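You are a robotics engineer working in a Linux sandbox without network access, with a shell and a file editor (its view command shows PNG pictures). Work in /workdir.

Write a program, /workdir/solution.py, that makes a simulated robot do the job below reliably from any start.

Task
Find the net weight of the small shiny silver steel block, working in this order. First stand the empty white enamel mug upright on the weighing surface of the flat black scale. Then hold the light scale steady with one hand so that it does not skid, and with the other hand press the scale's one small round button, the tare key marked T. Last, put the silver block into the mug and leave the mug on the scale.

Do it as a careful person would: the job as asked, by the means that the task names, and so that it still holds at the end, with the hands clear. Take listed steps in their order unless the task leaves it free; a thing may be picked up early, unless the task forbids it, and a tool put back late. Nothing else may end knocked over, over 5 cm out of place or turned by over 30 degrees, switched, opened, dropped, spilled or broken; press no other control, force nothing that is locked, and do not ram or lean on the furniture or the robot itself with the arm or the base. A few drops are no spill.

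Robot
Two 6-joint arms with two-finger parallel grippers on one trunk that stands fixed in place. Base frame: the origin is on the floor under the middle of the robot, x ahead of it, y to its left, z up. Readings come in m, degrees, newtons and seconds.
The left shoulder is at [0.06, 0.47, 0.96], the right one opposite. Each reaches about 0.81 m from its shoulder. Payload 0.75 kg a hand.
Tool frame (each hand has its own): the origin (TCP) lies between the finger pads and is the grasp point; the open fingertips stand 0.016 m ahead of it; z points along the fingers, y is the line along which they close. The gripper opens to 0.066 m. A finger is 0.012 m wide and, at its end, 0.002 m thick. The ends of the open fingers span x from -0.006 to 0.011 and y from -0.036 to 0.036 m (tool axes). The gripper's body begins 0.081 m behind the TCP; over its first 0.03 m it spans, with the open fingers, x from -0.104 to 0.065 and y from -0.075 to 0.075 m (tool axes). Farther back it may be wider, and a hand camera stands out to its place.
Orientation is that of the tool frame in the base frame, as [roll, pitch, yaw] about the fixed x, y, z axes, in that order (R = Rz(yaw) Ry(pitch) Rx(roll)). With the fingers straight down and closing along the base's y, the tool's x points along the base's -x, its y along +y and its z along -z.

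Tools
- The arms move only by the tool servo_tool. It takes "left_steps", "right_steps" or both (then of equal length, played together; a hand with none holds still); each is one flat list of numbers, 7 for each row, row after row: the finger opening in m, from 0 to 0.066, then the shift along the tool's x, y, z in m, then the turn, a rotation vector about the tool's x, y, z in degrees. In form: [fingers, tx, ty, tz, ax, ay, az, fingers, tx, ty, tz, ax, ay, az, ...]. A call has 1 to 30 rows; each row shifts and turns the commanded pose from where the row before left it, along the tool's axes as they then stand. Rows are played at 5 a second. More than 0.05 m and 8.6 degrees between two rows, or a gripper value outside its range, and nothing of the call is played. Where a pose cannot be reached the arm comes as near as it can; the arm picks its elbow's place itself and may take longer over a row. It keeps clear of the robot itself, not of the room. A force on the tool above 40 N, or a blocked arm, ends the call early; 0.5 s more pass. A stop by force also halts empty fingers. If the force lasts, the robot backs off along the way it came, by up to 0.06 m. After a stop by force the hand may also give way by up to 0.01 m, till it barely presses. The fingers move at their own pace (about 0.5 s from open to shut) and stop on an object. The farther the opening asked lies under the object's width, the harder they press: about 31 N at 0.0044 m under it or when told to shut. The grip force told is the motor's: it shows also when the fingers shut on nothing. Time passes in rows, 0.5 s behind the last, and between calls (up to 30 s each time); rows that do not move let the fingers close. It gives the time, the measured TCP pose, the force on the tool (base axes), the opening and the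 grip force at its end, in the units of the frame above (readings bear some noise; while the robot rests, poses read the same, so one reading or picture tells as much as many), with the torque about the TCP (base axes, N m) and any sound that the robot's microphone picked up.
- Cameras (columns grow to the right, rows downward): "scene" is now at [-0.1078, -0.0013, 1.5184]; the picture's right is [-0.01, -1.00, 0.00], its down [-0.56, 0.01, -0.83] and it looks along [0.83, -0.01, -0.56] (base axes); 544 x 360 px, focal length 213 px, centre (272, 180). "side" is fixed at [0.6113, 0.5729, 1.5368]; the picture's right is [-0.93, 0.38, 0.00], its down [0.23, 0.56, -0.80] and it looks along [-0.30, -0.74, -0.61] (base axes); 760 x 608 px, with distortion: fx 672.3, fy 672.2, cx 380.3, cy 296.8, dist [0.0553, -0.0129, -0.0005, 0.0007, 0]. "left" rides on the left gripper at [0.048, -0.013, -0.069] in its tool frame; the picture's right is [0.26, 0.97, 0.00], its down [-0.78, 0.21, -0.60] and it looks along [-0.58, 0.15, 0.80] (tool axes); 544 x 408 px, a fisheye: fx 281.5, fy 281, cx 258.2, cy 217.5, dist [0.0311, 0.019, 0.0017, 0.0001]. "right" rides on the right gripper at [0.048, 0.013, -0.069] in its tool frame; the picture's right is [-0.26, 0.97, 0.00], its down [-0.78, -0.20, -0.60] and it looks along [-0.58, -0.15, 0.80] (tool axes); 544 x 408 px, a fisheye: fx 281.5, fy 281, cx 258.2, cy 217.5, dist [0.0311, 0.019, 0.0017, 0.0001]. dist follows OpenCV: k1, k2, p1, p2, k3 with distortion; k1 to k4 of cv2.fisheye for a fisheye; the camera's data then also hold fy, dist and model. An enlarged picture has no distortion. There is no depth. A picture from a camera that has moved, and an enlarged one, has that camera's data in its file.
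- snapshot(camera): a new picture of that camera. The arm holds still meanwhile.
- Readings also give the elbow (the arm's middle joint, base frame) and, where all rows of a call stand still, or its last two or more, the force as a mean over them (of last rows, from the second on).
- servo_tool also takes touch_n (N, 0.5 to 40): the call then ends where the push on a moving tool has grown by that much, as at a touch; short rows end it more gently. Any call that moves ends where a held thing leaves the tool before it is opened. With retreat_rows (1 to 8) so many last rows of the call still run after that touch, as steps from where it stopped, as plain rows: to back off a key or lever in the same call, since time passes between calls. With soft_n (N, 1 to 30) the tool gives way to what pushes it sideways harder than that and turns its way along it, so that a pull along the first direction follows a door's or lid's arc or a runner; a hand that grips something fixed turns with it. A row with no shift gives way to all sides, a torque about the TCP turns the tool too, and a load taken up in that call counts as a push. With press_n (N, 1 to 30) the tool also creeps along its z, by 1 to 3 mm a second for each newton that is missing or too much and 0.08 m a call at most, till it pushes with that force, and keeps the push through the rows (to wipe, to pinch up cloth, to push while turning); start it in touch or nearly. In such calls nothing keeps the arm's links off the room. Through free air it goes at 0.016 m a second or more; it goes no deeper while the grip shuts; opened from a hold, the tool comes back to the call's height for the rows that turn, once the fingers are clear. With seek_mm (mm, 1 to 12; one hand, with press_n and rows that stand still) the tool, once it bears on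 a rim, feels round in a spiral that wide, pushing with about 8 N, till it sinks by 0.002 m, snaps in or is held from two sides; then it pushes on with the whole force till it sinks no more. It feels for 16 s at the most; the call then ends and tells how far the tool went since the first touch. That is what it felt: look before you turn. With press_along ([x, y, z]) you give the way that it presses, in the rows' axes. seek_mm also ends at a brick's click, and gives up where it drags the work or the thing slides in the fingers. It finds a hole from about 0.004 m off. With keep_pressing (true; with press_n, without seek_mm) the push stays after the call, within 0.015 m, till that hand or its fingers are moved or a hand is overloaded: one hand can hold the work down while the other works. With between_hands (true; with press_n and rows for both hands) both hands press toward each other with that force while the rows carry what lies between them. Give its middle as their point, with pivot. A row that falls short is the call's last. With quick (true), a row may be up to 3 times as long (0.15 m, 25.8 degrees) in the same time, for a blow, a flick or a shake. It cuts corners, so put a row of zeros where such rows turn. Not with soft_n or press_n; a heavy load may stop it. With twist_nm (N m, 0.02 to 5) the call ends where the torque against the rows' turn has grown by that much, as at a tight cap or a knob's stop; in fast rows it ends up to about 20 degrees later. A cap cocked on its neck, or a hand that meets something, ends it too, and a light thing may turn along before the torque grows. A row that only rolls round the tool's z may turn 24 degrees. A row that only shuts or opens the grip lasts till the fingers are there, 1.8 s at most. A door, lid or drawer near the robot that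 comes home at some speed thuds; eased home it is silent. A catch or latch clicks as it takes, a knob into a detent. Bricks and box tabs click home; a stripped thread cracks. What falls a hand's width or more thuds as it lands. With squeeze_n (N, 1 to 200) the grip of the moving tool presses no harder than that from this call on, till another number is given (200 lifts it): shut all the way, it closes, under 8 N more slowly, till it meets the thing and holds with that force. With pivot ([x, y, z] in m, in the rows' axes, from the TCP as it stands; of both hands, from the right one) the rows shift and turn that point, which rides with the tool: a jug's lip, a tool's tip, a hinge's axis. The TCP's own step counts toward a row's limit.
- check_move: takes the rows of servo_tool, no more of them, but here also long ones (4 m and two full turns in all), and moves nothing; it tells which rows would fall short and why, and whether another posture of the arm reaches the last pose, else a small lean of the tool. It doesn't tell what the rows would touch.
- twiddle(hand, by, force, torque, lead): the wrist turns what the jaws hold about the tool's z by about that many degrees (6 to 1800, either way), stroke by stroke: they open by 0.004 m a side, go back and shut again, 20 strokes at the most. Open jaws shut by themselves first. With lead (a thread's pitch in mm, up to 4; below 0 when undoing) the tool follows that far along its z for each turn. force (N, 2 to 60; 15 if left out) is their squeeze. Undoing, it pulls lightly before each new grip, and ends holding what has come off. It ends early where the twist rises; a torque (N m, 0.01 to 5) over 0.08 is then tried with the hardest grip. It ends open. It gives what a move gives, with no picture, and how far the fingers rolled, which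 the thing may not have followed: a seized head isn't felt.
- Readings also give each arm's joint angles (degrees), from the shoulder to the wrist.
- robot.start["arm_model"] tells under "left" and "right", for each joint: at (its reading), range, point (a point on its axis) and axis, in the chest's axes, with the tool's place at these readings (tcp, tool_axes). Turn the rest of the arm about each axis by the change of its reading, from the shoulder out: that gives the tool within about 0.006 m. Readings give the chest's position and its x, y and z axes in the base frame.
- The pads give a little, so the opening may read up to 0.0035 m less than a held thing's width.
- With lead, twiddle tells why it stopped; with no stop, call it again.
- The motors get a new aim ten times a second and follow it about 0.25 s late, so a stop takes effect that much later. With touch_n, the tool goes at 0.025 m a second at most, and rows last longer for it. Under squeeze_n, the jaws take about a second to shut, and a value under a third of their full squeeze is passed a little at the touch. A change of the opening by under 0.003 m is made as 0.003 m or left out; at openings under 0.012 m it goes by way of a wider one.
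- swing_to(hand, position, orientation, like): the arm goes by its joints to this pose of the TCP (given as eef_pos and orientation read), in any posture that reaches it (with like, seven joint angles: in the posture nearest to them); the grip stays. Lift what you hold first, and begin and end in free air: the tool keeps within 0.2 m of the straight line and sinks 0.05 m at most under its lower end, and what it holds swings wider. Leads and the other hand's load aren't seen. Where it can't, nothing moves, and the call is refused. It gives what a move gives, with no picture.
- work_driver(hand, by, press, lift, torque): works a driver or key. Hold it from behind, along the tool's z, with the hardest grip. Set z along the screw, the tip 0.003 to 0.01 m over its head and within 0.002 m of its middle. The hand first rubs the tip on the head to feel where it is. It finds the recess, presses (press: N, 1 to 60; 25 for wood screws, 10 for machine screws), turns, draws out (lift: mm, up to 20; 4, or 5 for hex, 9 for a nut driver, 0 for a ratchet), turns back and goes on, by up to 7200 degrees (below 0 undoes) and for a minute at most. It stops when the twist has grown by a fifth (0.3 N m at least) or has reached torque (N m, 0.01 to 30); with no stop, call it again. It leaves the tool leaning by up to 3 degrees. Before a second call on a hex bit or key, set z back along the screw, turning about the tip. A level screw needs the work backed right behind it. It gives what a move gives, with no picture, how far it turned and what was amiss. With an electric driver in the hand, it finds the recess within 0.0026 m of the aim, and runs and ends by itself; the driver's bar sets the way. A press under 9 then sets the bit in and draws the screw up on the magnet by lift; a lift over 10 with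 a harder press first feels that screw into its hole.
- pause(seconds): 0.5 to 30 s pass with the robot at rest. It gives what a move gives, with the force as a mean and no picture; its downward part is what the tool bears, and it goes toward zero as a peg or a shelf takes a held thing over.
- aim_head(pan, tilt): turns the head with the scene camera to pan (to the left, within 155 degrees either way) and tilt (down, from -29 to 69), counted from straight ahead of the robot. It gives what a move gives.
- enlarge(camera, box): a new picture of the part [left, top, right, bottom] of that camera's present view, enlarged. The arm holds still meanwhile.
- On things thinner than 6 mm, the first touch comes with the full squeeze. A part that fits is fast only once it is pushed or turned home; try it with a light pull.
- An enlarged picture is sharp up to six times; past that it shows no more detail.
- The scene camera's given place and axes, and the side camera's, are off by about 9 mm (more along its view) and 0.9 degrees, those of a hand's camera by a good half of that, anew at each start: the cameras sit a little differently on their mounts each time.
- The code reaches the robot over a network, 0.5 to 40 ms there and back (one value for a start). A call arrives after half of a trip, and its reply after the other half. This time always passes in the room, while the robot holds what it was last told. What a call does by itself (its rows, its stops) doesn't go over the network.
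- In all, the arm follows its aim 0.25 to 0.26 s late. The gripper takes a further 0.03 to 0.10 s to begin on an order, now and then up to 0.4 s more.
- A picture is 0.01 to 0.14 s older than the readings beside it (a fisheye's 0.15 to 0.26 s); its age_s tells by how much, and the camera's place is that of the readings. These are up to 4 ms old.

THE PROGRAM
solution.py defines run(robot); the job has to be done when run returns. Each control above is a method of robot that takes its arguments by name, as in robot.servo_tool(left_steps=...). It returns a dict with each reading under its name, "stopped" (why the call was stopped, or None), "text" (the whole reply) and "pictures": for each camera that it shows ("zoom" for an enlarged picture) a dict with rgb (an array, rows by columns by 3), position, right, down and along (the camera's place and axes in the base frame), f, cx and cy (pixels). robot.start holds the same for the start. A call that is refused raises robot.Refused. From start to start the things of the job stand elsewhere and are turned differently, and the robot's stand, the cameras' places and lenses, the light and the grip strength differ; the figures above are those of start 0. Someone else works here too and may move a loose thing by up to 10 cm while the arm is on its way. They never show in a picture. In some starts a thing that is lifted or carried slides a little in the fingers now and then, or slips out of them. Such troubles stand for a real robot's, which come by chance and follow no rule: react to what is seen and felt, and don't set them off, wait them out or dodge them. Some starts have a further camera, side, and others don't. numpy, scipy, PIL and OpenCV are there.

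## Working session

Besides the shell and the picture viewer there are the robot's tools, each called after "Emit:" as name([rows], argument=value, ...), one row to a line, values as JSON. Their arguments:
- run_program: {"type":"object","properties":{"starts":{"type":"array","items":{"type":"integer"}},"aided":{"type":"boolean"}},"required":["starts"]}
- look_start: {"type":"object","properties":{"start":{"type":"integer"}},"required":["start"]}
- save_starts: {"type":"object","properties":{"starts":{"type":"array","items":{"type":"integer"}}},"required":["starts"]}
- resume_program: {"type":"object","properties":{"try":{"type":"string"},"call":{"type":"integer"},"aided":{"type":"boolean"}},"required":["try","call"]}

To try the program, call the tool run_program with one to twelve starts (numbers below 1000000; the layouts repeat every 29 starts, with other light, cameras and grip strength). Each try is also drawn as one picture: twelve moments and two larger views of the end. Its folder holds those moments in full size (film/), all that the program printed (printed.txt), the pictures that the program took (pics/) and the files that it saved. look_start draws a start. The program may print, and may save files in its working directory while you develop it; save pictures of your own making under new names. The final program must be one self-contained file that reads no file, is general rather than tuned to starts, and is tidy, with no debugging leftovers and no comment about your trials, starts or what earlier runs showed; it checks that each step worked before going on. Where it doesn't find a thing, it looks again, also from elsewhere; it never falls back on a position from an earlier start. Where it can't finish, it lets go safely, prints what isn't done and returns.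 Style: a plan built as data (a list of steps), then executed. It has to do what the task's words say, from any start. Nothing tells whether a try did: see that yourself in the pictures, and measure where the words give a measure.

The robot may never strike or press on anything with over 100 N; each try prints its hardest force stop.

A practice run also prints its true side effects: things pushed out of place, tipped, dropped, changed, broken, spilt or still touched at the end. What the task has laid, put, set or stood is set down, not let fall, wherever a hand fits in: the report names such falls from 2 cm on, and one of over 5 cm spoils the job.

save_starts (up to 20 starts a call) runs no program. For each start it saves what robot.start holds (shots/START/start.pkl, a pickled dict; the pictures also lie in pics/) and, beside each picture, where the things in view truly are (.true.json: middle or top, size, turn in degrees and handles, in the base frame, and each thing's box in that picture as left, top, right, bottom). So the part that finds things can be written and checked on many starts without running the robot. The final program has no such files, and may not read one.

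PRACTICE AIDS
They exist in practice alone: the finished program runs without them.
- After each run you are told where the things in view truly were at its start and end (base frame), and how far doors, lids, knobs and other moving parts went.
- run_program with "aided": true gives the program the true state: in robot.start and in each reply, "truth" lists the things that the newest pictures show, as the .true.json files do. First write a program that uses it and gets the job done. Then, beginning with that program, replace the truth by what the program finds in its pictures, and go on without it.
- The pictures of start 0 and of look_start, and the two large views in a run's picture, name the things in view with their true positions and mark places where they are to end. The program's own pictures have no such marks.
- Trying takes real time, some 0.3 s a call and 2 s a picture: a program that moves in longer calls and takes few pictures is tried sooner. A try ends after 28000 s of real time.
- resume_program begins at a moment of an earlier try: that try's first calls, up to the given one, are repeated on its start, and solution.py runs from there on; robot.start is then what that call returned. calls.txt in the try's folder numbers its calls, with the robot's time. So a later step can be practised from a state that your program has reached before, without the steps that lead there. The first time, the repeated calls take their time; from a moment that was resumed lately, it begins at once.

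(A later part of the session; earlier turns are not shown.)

View /tmp/a.png

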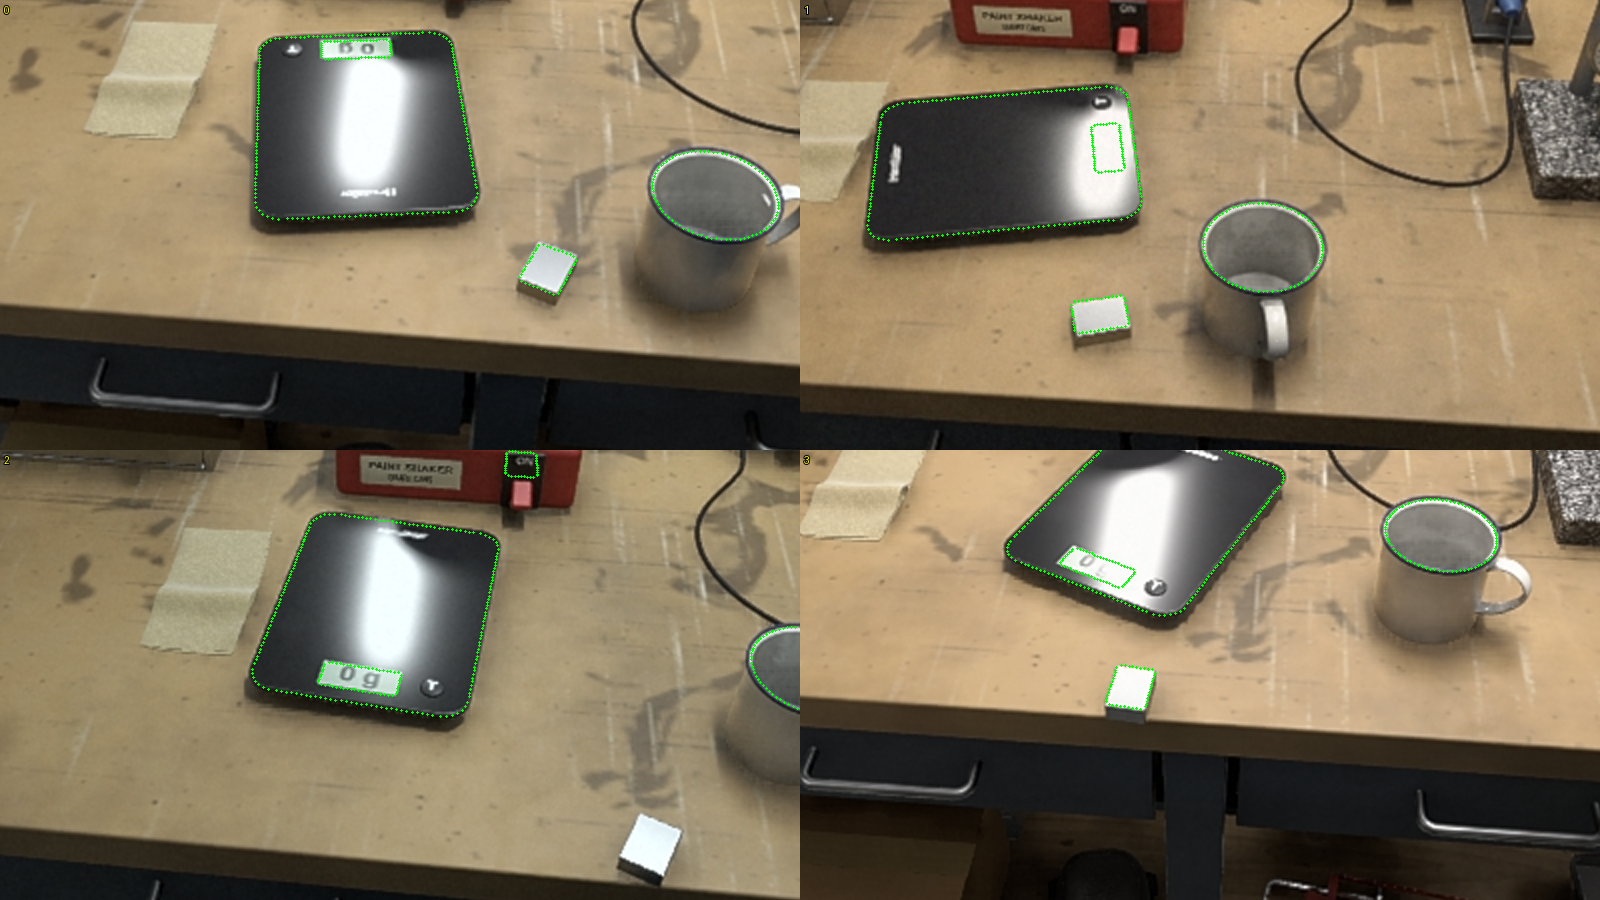

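```bash
cd /workdir; ls; cat src/p1_vision.py
```

```text
counter
data.py
e1.py
e2.py
e3.py
e4.py
e5.py
e6.py
e7.py
e8.py
exp2.py
explib.py
hm.py
kin.py
layouts.png
mont.py
pics
runs
shots
solution.py
src
start0
t1.py
truth.py
v0.py
v1.py
v2.py
v3.py
v4.py
v5.py
v6.py
v7.py
vcore.py
zm.py
"""Weighs a steel block in a mug: mug onto the scale, hold the scale and tare it, block into the mug.

The head camera finds the things roughly; the hand that is about to touch one measures it again with
its own camera. Hand poses are chosen by search against a model of the arms and of the bench.
Lengths are in metres and angles in radians, in the base frame unless said otherwise.
"""
from collections import Counter, namedtuple
from functools import lru_cache
from itertools import product

import cv2
import numpy as np
from scipy.ndimage import distance_transform_edt, gaussian_filter1d, map_coordinates
from scipy.spatial import cKDTree
from scipy.spatial.transform import Rotation

UP = np.array([0.0, 0.0, 1.0])
DEG = np.pi / 180
BENCH_Z = 0.90
WORK_MIDDLE = np.array([0.48, 0.05, BENCH_Z])
WORK_SPAN = (0.26, 0.42)

# A thing's own frame lies in the middle of its top; the mug's x points along its handle.
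SCALE_SIZE = np.array([0.17, 0.22, 0.018])
SCALE_PAN = np.array([0.0, 0.018, 0.0])
SCALE_KEY = np.array([0.055, -0.086, 0.003])
SCALE_DISPLAY = np.array([0.0, -0.086, 0.0003])
MUG_OUTER, MUG_INNER, MUG_HEIGHT, MUG_DEPTH = 0.043, 0.039, 0.08, 0.0765
BLOCK_SIZES = ((0.04, 0.03, 0.015), (0.04, 0.015, 0.03), (0.03, 0.015, 0.04))


class Setback(Exception):
    """A step did not go as intended and has to be tried anew."""


# ---------------------------------------------------------------------------------------- geometry

def turn(vector):
    return cv2.Rodrigues(np.array(vector, float))[0]


def turn_of(matrix):
    return Rotation.from_matrix(matrix).as_rotvec()


def unit(v):
    return v / (np.linalg.norm(v, axis=-1, keepdims=True) + 1e-12)


def ray(angle):
    return np.array([np.cos(angle), np.sin(angle), 0.0])


def bearing(v):
    return np.arctan2(v[1], v[0])


def apart(a, b):
    """The distance between two points as seen from above."""
    return np.hypot(*(a - b)[:2])


class Pose:
    """A place and three axes."""

    def __init__(self, p=(0, 0, 0), R=np.eye(3)):
        self.p, self.R = np.array(p, float), np.array(R, float)

    def __call__(self, points):
        return np.asarray(points) @ self.R.T + self.p

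    def __mul__(self, other):
        return Pose(self(other.p), self.R @ other.R)

    def inverse(self):
        return Pose(-self.R.T @ self.p, self.R.T)

    def shifted(self, by):
        return Pose(self.p + by, self.R)

    def nudged(self, x):
        return Pose(self.p + x[:3], turn(x[3:]) @ self.R)

    @property
    def yaw(self):
        return bearing(self.R[:, 0])


def level(p, yaw):
    return Pose(p, turn(UP * yaw))


def anchored(R, anchor, target):
    """The pose with axes R whose own point anchor lies at target."""
    return Pose(target - R @ anchor, R)


def lattice(*axes):
    return np.stack(np.meshgrid(*axes, indexing="ij"), axis=-1)


def box_points(low, high, counts=(2, 2, 2)):
    return lattice(*map(np.linspace, low, high, counts)).reshape(-1, 3)


def box_distance(local, middle, half):
    q = np.abs(local - middle) - half
    return np.linalg.norm(np.maximum(q, 0), axis=-1) + np.minimum(q.max(axis=-1), 0)


# ------------------------------------------------------------------------------------------ vision

# An outline of a model: a step (sign 1: higher outside, -1: higher inside) or a ridge (sign 0) of at
# least the given contrast in one of a view's maps.
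Edge = namedtuple("Edge", "channel sign contrast points outward along")
Kind = namedtuple("Kind", "name size edges yaws step")
Fit = namedtuple("Fit", "pose share count covariance")


def rounded_box(length, width, radius, step, middle=(0, 0, 0)):
    """Points on a level rounded rectangle, with their outward and running directions."""
    points, outward = [], []
    corners = np.array([[1, 1, 0], [-1, 1, 0], [-1, -1, 0], [1, -1, 0]]) * [length / 2 - radius, width / 2 - radius, 0]
    for i, corner in enumerate(corners):
        side = corners[(i + 1) % 4] - corner
        on_arc, on_side = int(radius * np.pi / 2 / step), int(np.linalg.norm(side) / step)
        places = [(i + (k + 0.5) / on_arc, 0) for k in range(on_arc)]
        places += [(i + 1, (k + 1) / (on_side + 1)) for k in range(on_side)]
        for quarters, part in places:
            outward.append(ray(quarters * np.pi / 2))
            points.append(corner + part * side + radius * outward[-1])
    return np.array(points) + middle, np.array(outward), np.cross(UP, outward)


def block_kind(size, channel, sign):
    outline = Edge(channel, sign, 0.03, *rounded_box(size[0] - 0.0006, size[1] - 0.0006, 0, 0.003))
    return Kind("block", np.array(size), [outline], np.arange(0, 180, 10) * DEG, 0.0015)


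SCALE = Kind("scale", SCALE_SIZE,
             [Edge("warm", 1, 0.03, *rounded_box(0.168, 0.218, 0.02, 0.004, (0, 0, -0.002))),
              Edge("light", -1, 0.03, *rounded_box(0.0602, 0.0242, 0, 0.003, SCALE_DISPLAY))],
             np.arange(0, 180, 4) * DEG, 0.004)
MUG = Kind("mug", np.array([2 * MUG_OUTER, 2 * MUG_OUTER, MUG_HEIGHT]),
           [Edge("blue", 0, 0.02, *rounded_box(0.083, 0.083, 0.0415, 0.003, (0, 0, -0.0015)))], [0.0], 0.002)
BLOCKS_ON_BENCH = [block_kind(size, "warm", 1) for size in BLOCK_SIZES]
BLOCKS_ON_SCALE = [block_kind(size, "light", -1) for size in BLOCK_SIZES]


class View:
    """A picture as maps that bring out the things: tops that mirror the ceiling are less warm than wood."""

    def __init__(self, picture, camera):
        self.lens, self.camera = picture, camera
        rgb = cv2.GaussianBlur(picture["rgb"].astype(np.float32), (0, 0), 0.8) + 8
        red, green, blue = np.moveaxis(rgb, -1, 0)
        self.maps = {"warm": np.log(red / blue), "blue": np.log(2 * blue / (red + green)),
                     "light": rgb.mean(axis=2) / 255, "clear": np.ones_like(red)}

    def project(self, points):
        x, y, z = np.moveaxis((np.asarray(points) - self.camera.p) @ self.camera.R, -1, 0)
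        lens = self.lens
        if lens.get("model") == "fisheye":
            r = np.hypot(x, y) + 1e-12
            angle = np.arctan2(r, z)
            gain = angle * np.polyval([*lens["dist"][3::-1], 1.0], angle ** 2) / r
        else:
            gain = 1 / np.maximum(z, 1e-3)
        return np.stack([lens["cx"] + lens["f"] * x * gain, lens["cy"] + lens.get("fy", lens["f"]) * y * gain], axis=-1)

    def sample(self, channel, pixels):
        """A map's values at a two-dimensional array of pixels; NaN where the view is hidden."""
        u, v = np.moveaxis(np.clip(pixels - 0.5, -1e4, 1e4).astype(np.float32), -1, 0)
        values, clear = (cv2.remap(self.maps[name], u, v, cv2.INTER_LINEAR) for name in (channel, "clear"))
        return np.where(clear > 0.99, values, np.nan)

    def at(self, channel, points):
        return self.sample(channel, self.project(points))

    def hide(self, points):
        """Leaves out the part of the picture that the hull of these points covers."""
        hull = cv2.convexHull(np.clip(self.project(points), -1e4, 1e4).astype(np.int32))
        cv2.fillConvexPoly(self.maps["clear"], hull, 0)
        cv2.polylines(self.maps["clear"], [hull], True, 0, 5)


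def agreement(edge, inner, on, outer):
    """How well samples across an edge agree with it, from 0 to 1; hidden ones count a little."""
    contrast = edge.sign * (outer - inner) if edge.sign else on - np.maximum(inner, outer)
    return np.nan_to_num(np.clip(contrast / (4 * edge.contrast), 0, 1), nan=0.25)


def likely_poses(view, kind, middle, span, count=3):
    """The level poses around middle at which the kind's outline matches the picture best."""
    edge, step = kind.edges[0], kind.step
    pad = int(np.linalg.norm(edge.points, axis=1).max() / step) + 4
    rows, columns = (int(s / step) for s in span)
    ground = middle + step * lattice(np.arange(-rows - pad, rows + pad + 1),
                                     np.arange(-columns - pad, columns + pad + 1), [0])[:, :, 0]
    plan = view.at(edge.channel, ground + UP * edge.points[0, 2])

    def window(offset):
        i, j = np.round(offset[:2] / step).astype(int) + pad
        return plan[i:i + 2 * rows + 1, j:j + 2 * columns + 1]

    every = slice(None, None, len(edge.points) // 50 + 1)
    scores = np.array([
        sum(agreement(edge, *(window(point + k * step * out) for k in (-2, 0, 2)))
            for point, out in zip(edge.points[every] @ R.T, edge.outward[every] @ R.T))
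        for R in (turn(UP * yaw) for yaw in kind.yaws)])
    for _ in range(count):
        k, i, j = np.unravel_index(scores.argmax(), scores.shape)
        yield level(ground[i + pad, j + pad], kind.yaws[k])
        scores[:, max(i - 6, 0):i + 7, max(j - 6, 0):j + 7] = 0


def trace(view, edge, pose, reach):
    """Seeks the edge up to reach pixels to either side of where the pose puts it."""
    pixels = view.project(pose(edge.points))
    run = unit(view.project(pose(edge.points + 1e-4 * edge.along)) - pixels)
    normal = run[:, ::-1] * [1, -1]
    out = view.project(pose(edge.points + 1e-4 * edge.outward)) - pixels
    normal *= np.sign((out * normal).sum(axis=1))[:, None]
    steps = np.arange(-reach - 3, reach + 3.1, 0.5)
    across = pixels[:, None] + steps[:, None] * normal[:, None]
    profile = np.mean([view.sample(edge.channel, across + k * run[:, None]) for k in (-1.5, 0, 1.5)], axis=0)
    if edge.sign:
        response = 2 * edge.sign * gaussian_filter1d(profile, 1.5, axis=1, order=1, truncate=3)
    else:
        response = gaussian_filter1d(profile, 3, axis=1, truncate=2) - gaussian_filter1d(profile, 8, axis=1, truncate=1.5)
    visible = np.isfinite(response[:, len(steps) // 2])
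    response = np.nan_to_num(response)
    rated = response * (np.abs(steps) <= reach) / (1 + (steps / reach) ** 2)
    best = np.clip(rated.argmax(axis=1), 1, len(steps) - 2)
    a, b, c = (response[np.arange(len(pixels)), best + k] for k in (-1, 0, 1))
    offset = steps[best] + 0.25 * np.clip((c - a) / np.maximum(2 * b - a - c, 1e-9), -1, 1)
    return pixels + offset[:, None] * normal, normal, visible & (b > edge.contrast), visible


def fit(view, edges, pose, spread, reaches=(12, 8, 5, 3, 3)):
    """Moves a model onto its edges in the picture; spread tells how unsure its six freedoms are."""
    x, spread = np.zeros(6), np.array(spread, float)
    points = np.vstack([edge.points for edge in edges])
    for reach in reaches:
        target, normal, found, visible = map(np.concatenate, zip(*(trace(view, e, pose.nudged(x), reach) for e in edges)))

        def miss(x):
            return ((view.project(pose.nudged(x)(points)) - target) * normal).sum(axis=1)

        for _ in range(4):
            r = miss(x)
            J = np.column_stack([(miss(x + 1e-5 * d) - r) / 1e-5 for d in np.eye(6)])
            weight = found / (1 + (r / (0.3 * reach)) ** 2) ** 2
            H = J.T @ (J * weight[:, None]) + np.diag(spread ** -2)
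            x -= np.linalg.solve(H, J.T @ (weight * r) + x / spread ** 2)
    count = (found & (np.abs(miss(x)) < 1.5)).sum()
    return Fit(pose.nudged(x), count / max(visible.sum(), 1), count, np.linalg.inv(H))


def display_end(view, pose):
    """The scale's pose, turned end for end if its bright display lies at the other end."""
    def evidence(candidate):
        edge = SCALE.edges[1]
        face = np.nan_to_num(view.at("light", candidate(edge.points - 0.003 * edge.outward)[None]), nan=0.3)
        return trace(view, edge, candidate, 4)[2].mean() + np.percentile(face, 30)

    return max((pose, pose * level((0, 0, 0), np.pi)), key=evidence)


def locate(view, kind, middle, span, rise=0.001, tilt=0.002):
    """The best fit of a kind whose top lies near middle, or None; rise and tilt are their uncertainties."""
    spread = [0.02, 0.02, rise, tilt, tilt, 0.1]
    fits = []
    for pose in likely_poses(view, kind, middle, span):
        pixels = np.linalg.norm(np.ptp(view.project(pose([[0, 0, 0], [0, 0, 2 * kind.step], [2 * kind.step, 0, 0]])), axis=0))
        reaches = np.geomspace(np.clip(pixels, 4, 24), 3, 5).round()
        if kind is SCALE:
            pose = display_end(view, fit(view, kind.edges[:1], pose, spread, reaches).pose)
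            reaches = (5, 3, 3)
        found = fit(view, kind.edges, pose, spread, reaches)
        if found.share > 0.6 and found.count > 0.3 * len(kind.edges[0].points):
            fits.append(found)
    return max(fits, key=lambda f: f.share * f.count, default=None)


def handle_bearing(view, rim):
    """The direction in which the handle, less warm than what lies behind it, leaves the mug."""
    bearings = np.arange(0, 360, 4) * DEG
    arch = np.array([[0.052, 0, -0.012], [0.058, 0, -0.012], [0.064, 0, -0.015], [0.069, 0, -0.021], [0.072, 0, -0.028]])
    middle, left, right = (view.at("warm", [level(rim, b)(arch + [0, y, 0]) for b in bearings]) for y in (0, 0.014, -0.014))
    contrast = np.nan_to_num(np.clip((left + right) / 2 - middle, -0.05, 0.2)).mean(axis=1)
    return bearings[gaussian_filter1d(contrast, 1, mode="wrap").argmax()]


def finger_edge(opening):
    """The silhouette of both fingers' ends for the hand's own camera, in the tool frame."""
    lines = []
    for s in (1, -1):
        front, back = [0.0085, s * (opening / 2 + 0.0014), 0.016], [-0.0014, s * opening / 2, 0.016]
        for start, along, outward, lengths in (
                (front, [0.198, s * 0.445, -1], [0, s, 0.4], np.linspace(0.002, 0.04, 20)),
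                (back, [-0.379, s * 0.108, -1], [-1, -s, 0.3], np.linspace(0.002, 0.04, 20)),
                (back, [1, 0, 0], [0, 0, 1], np.linspace(0.002, 0.008, 5))):
            lines += [(start + d * np.array(along), outward, along) for d in lengths]
    return Edge("light", 1, 0.04, *np.swapaxes(lines, 0, 1))


def fit_mount(picture, mount, opening):
    """The camera's true place in the tool frame, from where it sees the fingers."""
    view, edge = View(picture, mount), finger_edge(opening)
    shifts = lattice(*[np.arange(-0.018, 0.0181, 0.0015)] * 3).reshape(-1, 1, 3)
    inner, outer = (view.at("light", (edge.points + k * edge.outward)[::2] + shifts) for k in (-0.001, 0.001))
    best = shifts[agreement(edge, inner, None, outer).sum(axis=1).argmax(), 0]
    found = fit(view, [edge], Pose(best), [0.003] * 3 + [0.006] * 3, (8, 6, 4, 3))
    return found._replace(pose=found.pose.inverse() * mount)
```

```bash
cd /workdir; cat exp2.py; cat t1.py; cat data.py; cat truth.py; cat mont.py zm.py hm.py
```

```text
import pickle
SHOULDER = {"left": np.array([0.06, 0.47, 0.96]), "right": np.array([0.06, -0.47, 0.96])}
def toolR(az,tilt,roll=0):
    az,tilt,roll=np.radians([az,tilt,roll])
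    return turn([0,0,az])@turn([0,-tilt,0])@np.diag([-1.,1,-1])@turn([0,0,roll])
def azim(h,p):
    d=np.array(p)-SHOULDER[h]; return np.degrees(np.arctan2(d[1],d[0]))
def things(r):
    t=r.get('truth') or []
    return {o['name']:o for o in (t['things'] if isinstance(t,dict) and 'things' in t else t)}
TIP=np.array([.0035,0,.016])
class Y:
    def __init__(s,robot):
        s.r=robot; s.last=robot.start; s.log=[]; s.w={'left':.066,'right':.066}; s.cmd={}; s.T=things(robot.start)
        np.set_printoptions(precision=1,suppress=True,linewidth=170)
    def call(s,name,tag='',**k):
        r=getattr(s.r,name)(**k); s.log.append((name,tag,k,r)); s.T.update(things(r))
        if 'left_eef_pos' in r: s.last=r
        return r
    def read(s,h): return Pose(s.last[h+'_eef_pos'],Rotation.from_euler('xyz',s.last[h+'_orientation'],degrees=True).as_matrix())
    def swing(s,h,P):
        s.call('swing_to',hand=h,position=P.p.tolist(),orientation=Rotation.from_matrix(P.R).as_euler('xyz',degrees=True).tolist(),like=[0,0,0,70,0,110,0]); s.cmd[h]=P
    def go(s,h,P=None,w=None,step=.025,hold=0,tag='',**k):
        A=s.cmd[h]; P=P or A
        if w is not None: s.w[h]=w
        dp=P.p-A.p; dr=Rotation.from_matrix(A.R.T@P.R).as_rotvec()
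        n=int(max(1,np.ceil(np.linalg.norm(dp)/step),np.ceil(np.degrees(np.linalg.norm(dr))/7))); rows=[];R=A.R
        for i in range(n): rows+=[s.w[h],*(R.T@dp/n),*np.degrees(dr/n)]; R=R@turn(dr/n)
        rows+=[s.w[h],0,0,0,0,0,0]*hold
        r=s.call('servo_tool',tag,**{h+'_steps':[float(v) for v in rows]},**k); s.cmd[h]=s.read(h) if r['stopped'] else P
        s.say(len(s.log),tag,h[0],'t',r['t'],'tip',s.read(h)(TIP)*1000,'err',(s.read(h).p-P.p)*1000,'F',r[h+'_wrist_force'],'w',r[h+'_width'],r[h+'_gripper_force'],r['stopped'] or '', '|', ' '.join(l for l in r['text'].split('\n') if 'sound' in l.lower() or 'heard' in l.lower()) )
        return r
    def say(s,*a): open('notes.txt','a').write(' '.join(str(v) for v in a)+'\n')
    def save(s): pickle.dump(s.log,open('log.pkl','wb'))
    def park(s):
        for h,y in (('left',.47),('right',-.47)): s.swing(h,Pose([.25,y,1.16],toolR(0,0)))
        s.call('aim_head',pan=5,tilt=46); s.cam=View(s.call('snapshot',camera='scene')['pictures']['scene'])
    def zoom(s,p,tag,hw=45.4):
        m=s.cam.project(np.array(p)); hh=hw*360/544
        return s.call('enlarge',tag,camera='scene',box=[float(m[0]-hw),float(m[1]-hh),float(m[0]+hw),float(m[1]+hh)])
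    def scale(s):
        T=s.T['parts scale']; return Pose(np.array(T['centre'])+[0,0,.009],turn([0,0,np.radians(T['yaw'])]))
def at(p,R): return Pose(np.array(p)-R@TIP,R)
exec(open('src/p1_vision.py').read())
from data import *; from mont import mont; import time
np.set_printoptions(precision=1,suppress=True,linewidth=170)
def cam(p): return Pose(p['position'],np.column_stack([p['right'],p['down'],p['along']]))
def ang(a,m=360): return (a+m/2)%m-m/2
ims=[]
for d in DIRS:
    for s in shots(d):
        if s['tag']!='wide': continue
        v=View(s['pic'],cam(s['pic'])); T=s['T']; out=[d[-3:]]; t0=time.time(); im=cv2.resize(s['pic']['rgb'],None,fx=2,fy=2,interpolation=cv2.INTER_CUBIC)
        for kind,n in((SCALE,'parts scale'),(MUG,'enamel mug'),(BLOCKS_ON_BENCH[0],'steel spacer block')):
            f=locate(v,kind,WORK_MIDDLE+UP*kind.size[2],WORK_SPAN,*((.015,.01) if kind is SCALE else (.002,.002)))
            if f is None: out+=[kind.name,'NONE']; continue
            for u in v.project(f.pose(np.vstack([e.points for e in kind.edges]))): cv2.circle(im,tuple(int(a) for a in u*2),1,(0,255,0),-1)
            c=np.r_[mug_xy(T) if kind is MUG else np.array(T[n]['centre'][:2]),.9+kind.size[2]]; yaw=handle_bearing(v,f.pose.p) if kind is MUG else f.pose.yaw
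            out+=[kind.name,(f.pose.p-c)*1000,'%.1f'%ang(yaw/DEG-T[n]['yaw'],180 if kind.name=='block' else 360),'%.2f'%f.share]
            if kind is SCALE: out+=[f.pose.R[:2,2]/DEG]; v.camera=level(c,f.pose.yaw)*f.pose.inverse()*v.camera
        print(*out,'%.1fs'%(time.time()-t0))
        if d[-3:] in('104','110','111','107'): ims.append(im[150:600,150:950])
mont(ims,'/tmp/a.png',2)
import pickle,glob,numpy as np
def things(r):
    t=r.get('truth') or []
    return {o['name']:o for o in (t['things'] if isinstance(t,dict) and 'things' in t else t)}
def shots(d):
    log=pickle.load(open(d+'/log.pkl','rb')); T={}; last=None
    for name,tag,k,r in log:
        T={**T,**things(r)}
        if 'left_eef_pos' in r: last=r
        if name in('snapshot','enlarge'):
            for c,p in r['pictures'].items(): yield dict(cam=k['camera'],tag=tag,pic=p,T=T,read=last,dir=d)
def mug_xy(T):
    m=T['enamel mug']; a=np.radians(m['yaw']); return np.array(m['centre'][:2])-.016*np.array([np.cos(a),np.sin(a)])
DIRS=['runs/006_start2']+sorted(glob.glob('runs/007_*'))
import json,glob,pickle,numpy as np
def truth(s):
    T={}
    for f in sorted(glob.glob(f'/workdir/shots/{s}/pics/*.true.json')):
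        for t in json.load(open(f))['things']:
            T.setdefault(t['name'],t)
    return T
def start(s): return pickle.load(open(f'/workdir/shots/{s}/start.pkl','rb'))
import sys
from PIL import Image, ImageDraw
def mont(files,out,cols=3,scale=1,labels=None):
    ims=[Image.open(f).convert('RGB') if isinstance(f,str) else Image.fromarray(f) for f in files]
    if scale!=1: ims=[im.resize((int(im.width*scale),int(im.height*scale)),Image.LANCZOS) for im in ims]
    w=max(i.width for i in ims); h=max(i.height for i in ims)
    W=Image.new('RGB',(w*min(cols,len(ims)),h*((len(ims)+cols-1)//cols)))
    for i,im in enumerate(ims):
        l=labels[i] if labels else (files[i].split('/')[-1] if isinstance(files[i],str) else str(i))
        ImageDraw.Draw(im).text((4,4),str(l),fill=(255,255,0),stroke_width=1,stroke_fill=(0,0,0))
        W.paste(im,(w*(i%cols),h*(i//cols)))
    W.save(out)
if __name__=='__main__': mont(sys.argv[3:],sys.argv[1],int(sys.argv[2]))
import sys,pickle; from mont import mont
log=pickle.load(open(sys.argv[1]+'/log.pkl','rb'))
Z=[(t,r['pictures']['zoom']['rgb'][120:240,190:360]) for n,t,k,r in log if n=='enlarge']
mont([z for t,z in Z],'/tmp/a.png',6,1.2,[t for t,z in Z])
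import sys,pickle,numpy as np; from mont import mont
log=pickle.load(open(sys.argv[1]+'/log.pkl','rb'))
Z=[(t,((p['rgb']/255)**.6*255).astype('uint8')) for n,t,k,r in log if n=='snapshot' and k['camera']!='scene' for p in r['pictures'].values()]
mont([z for t,z in Z],'/tmp/b.png',int(sys.argv[2]) if len(sys.argv)>2 else 4,float(sys.argv[3]) if len(sys.argv)>3 else .8,[t for t,z in Z])
```

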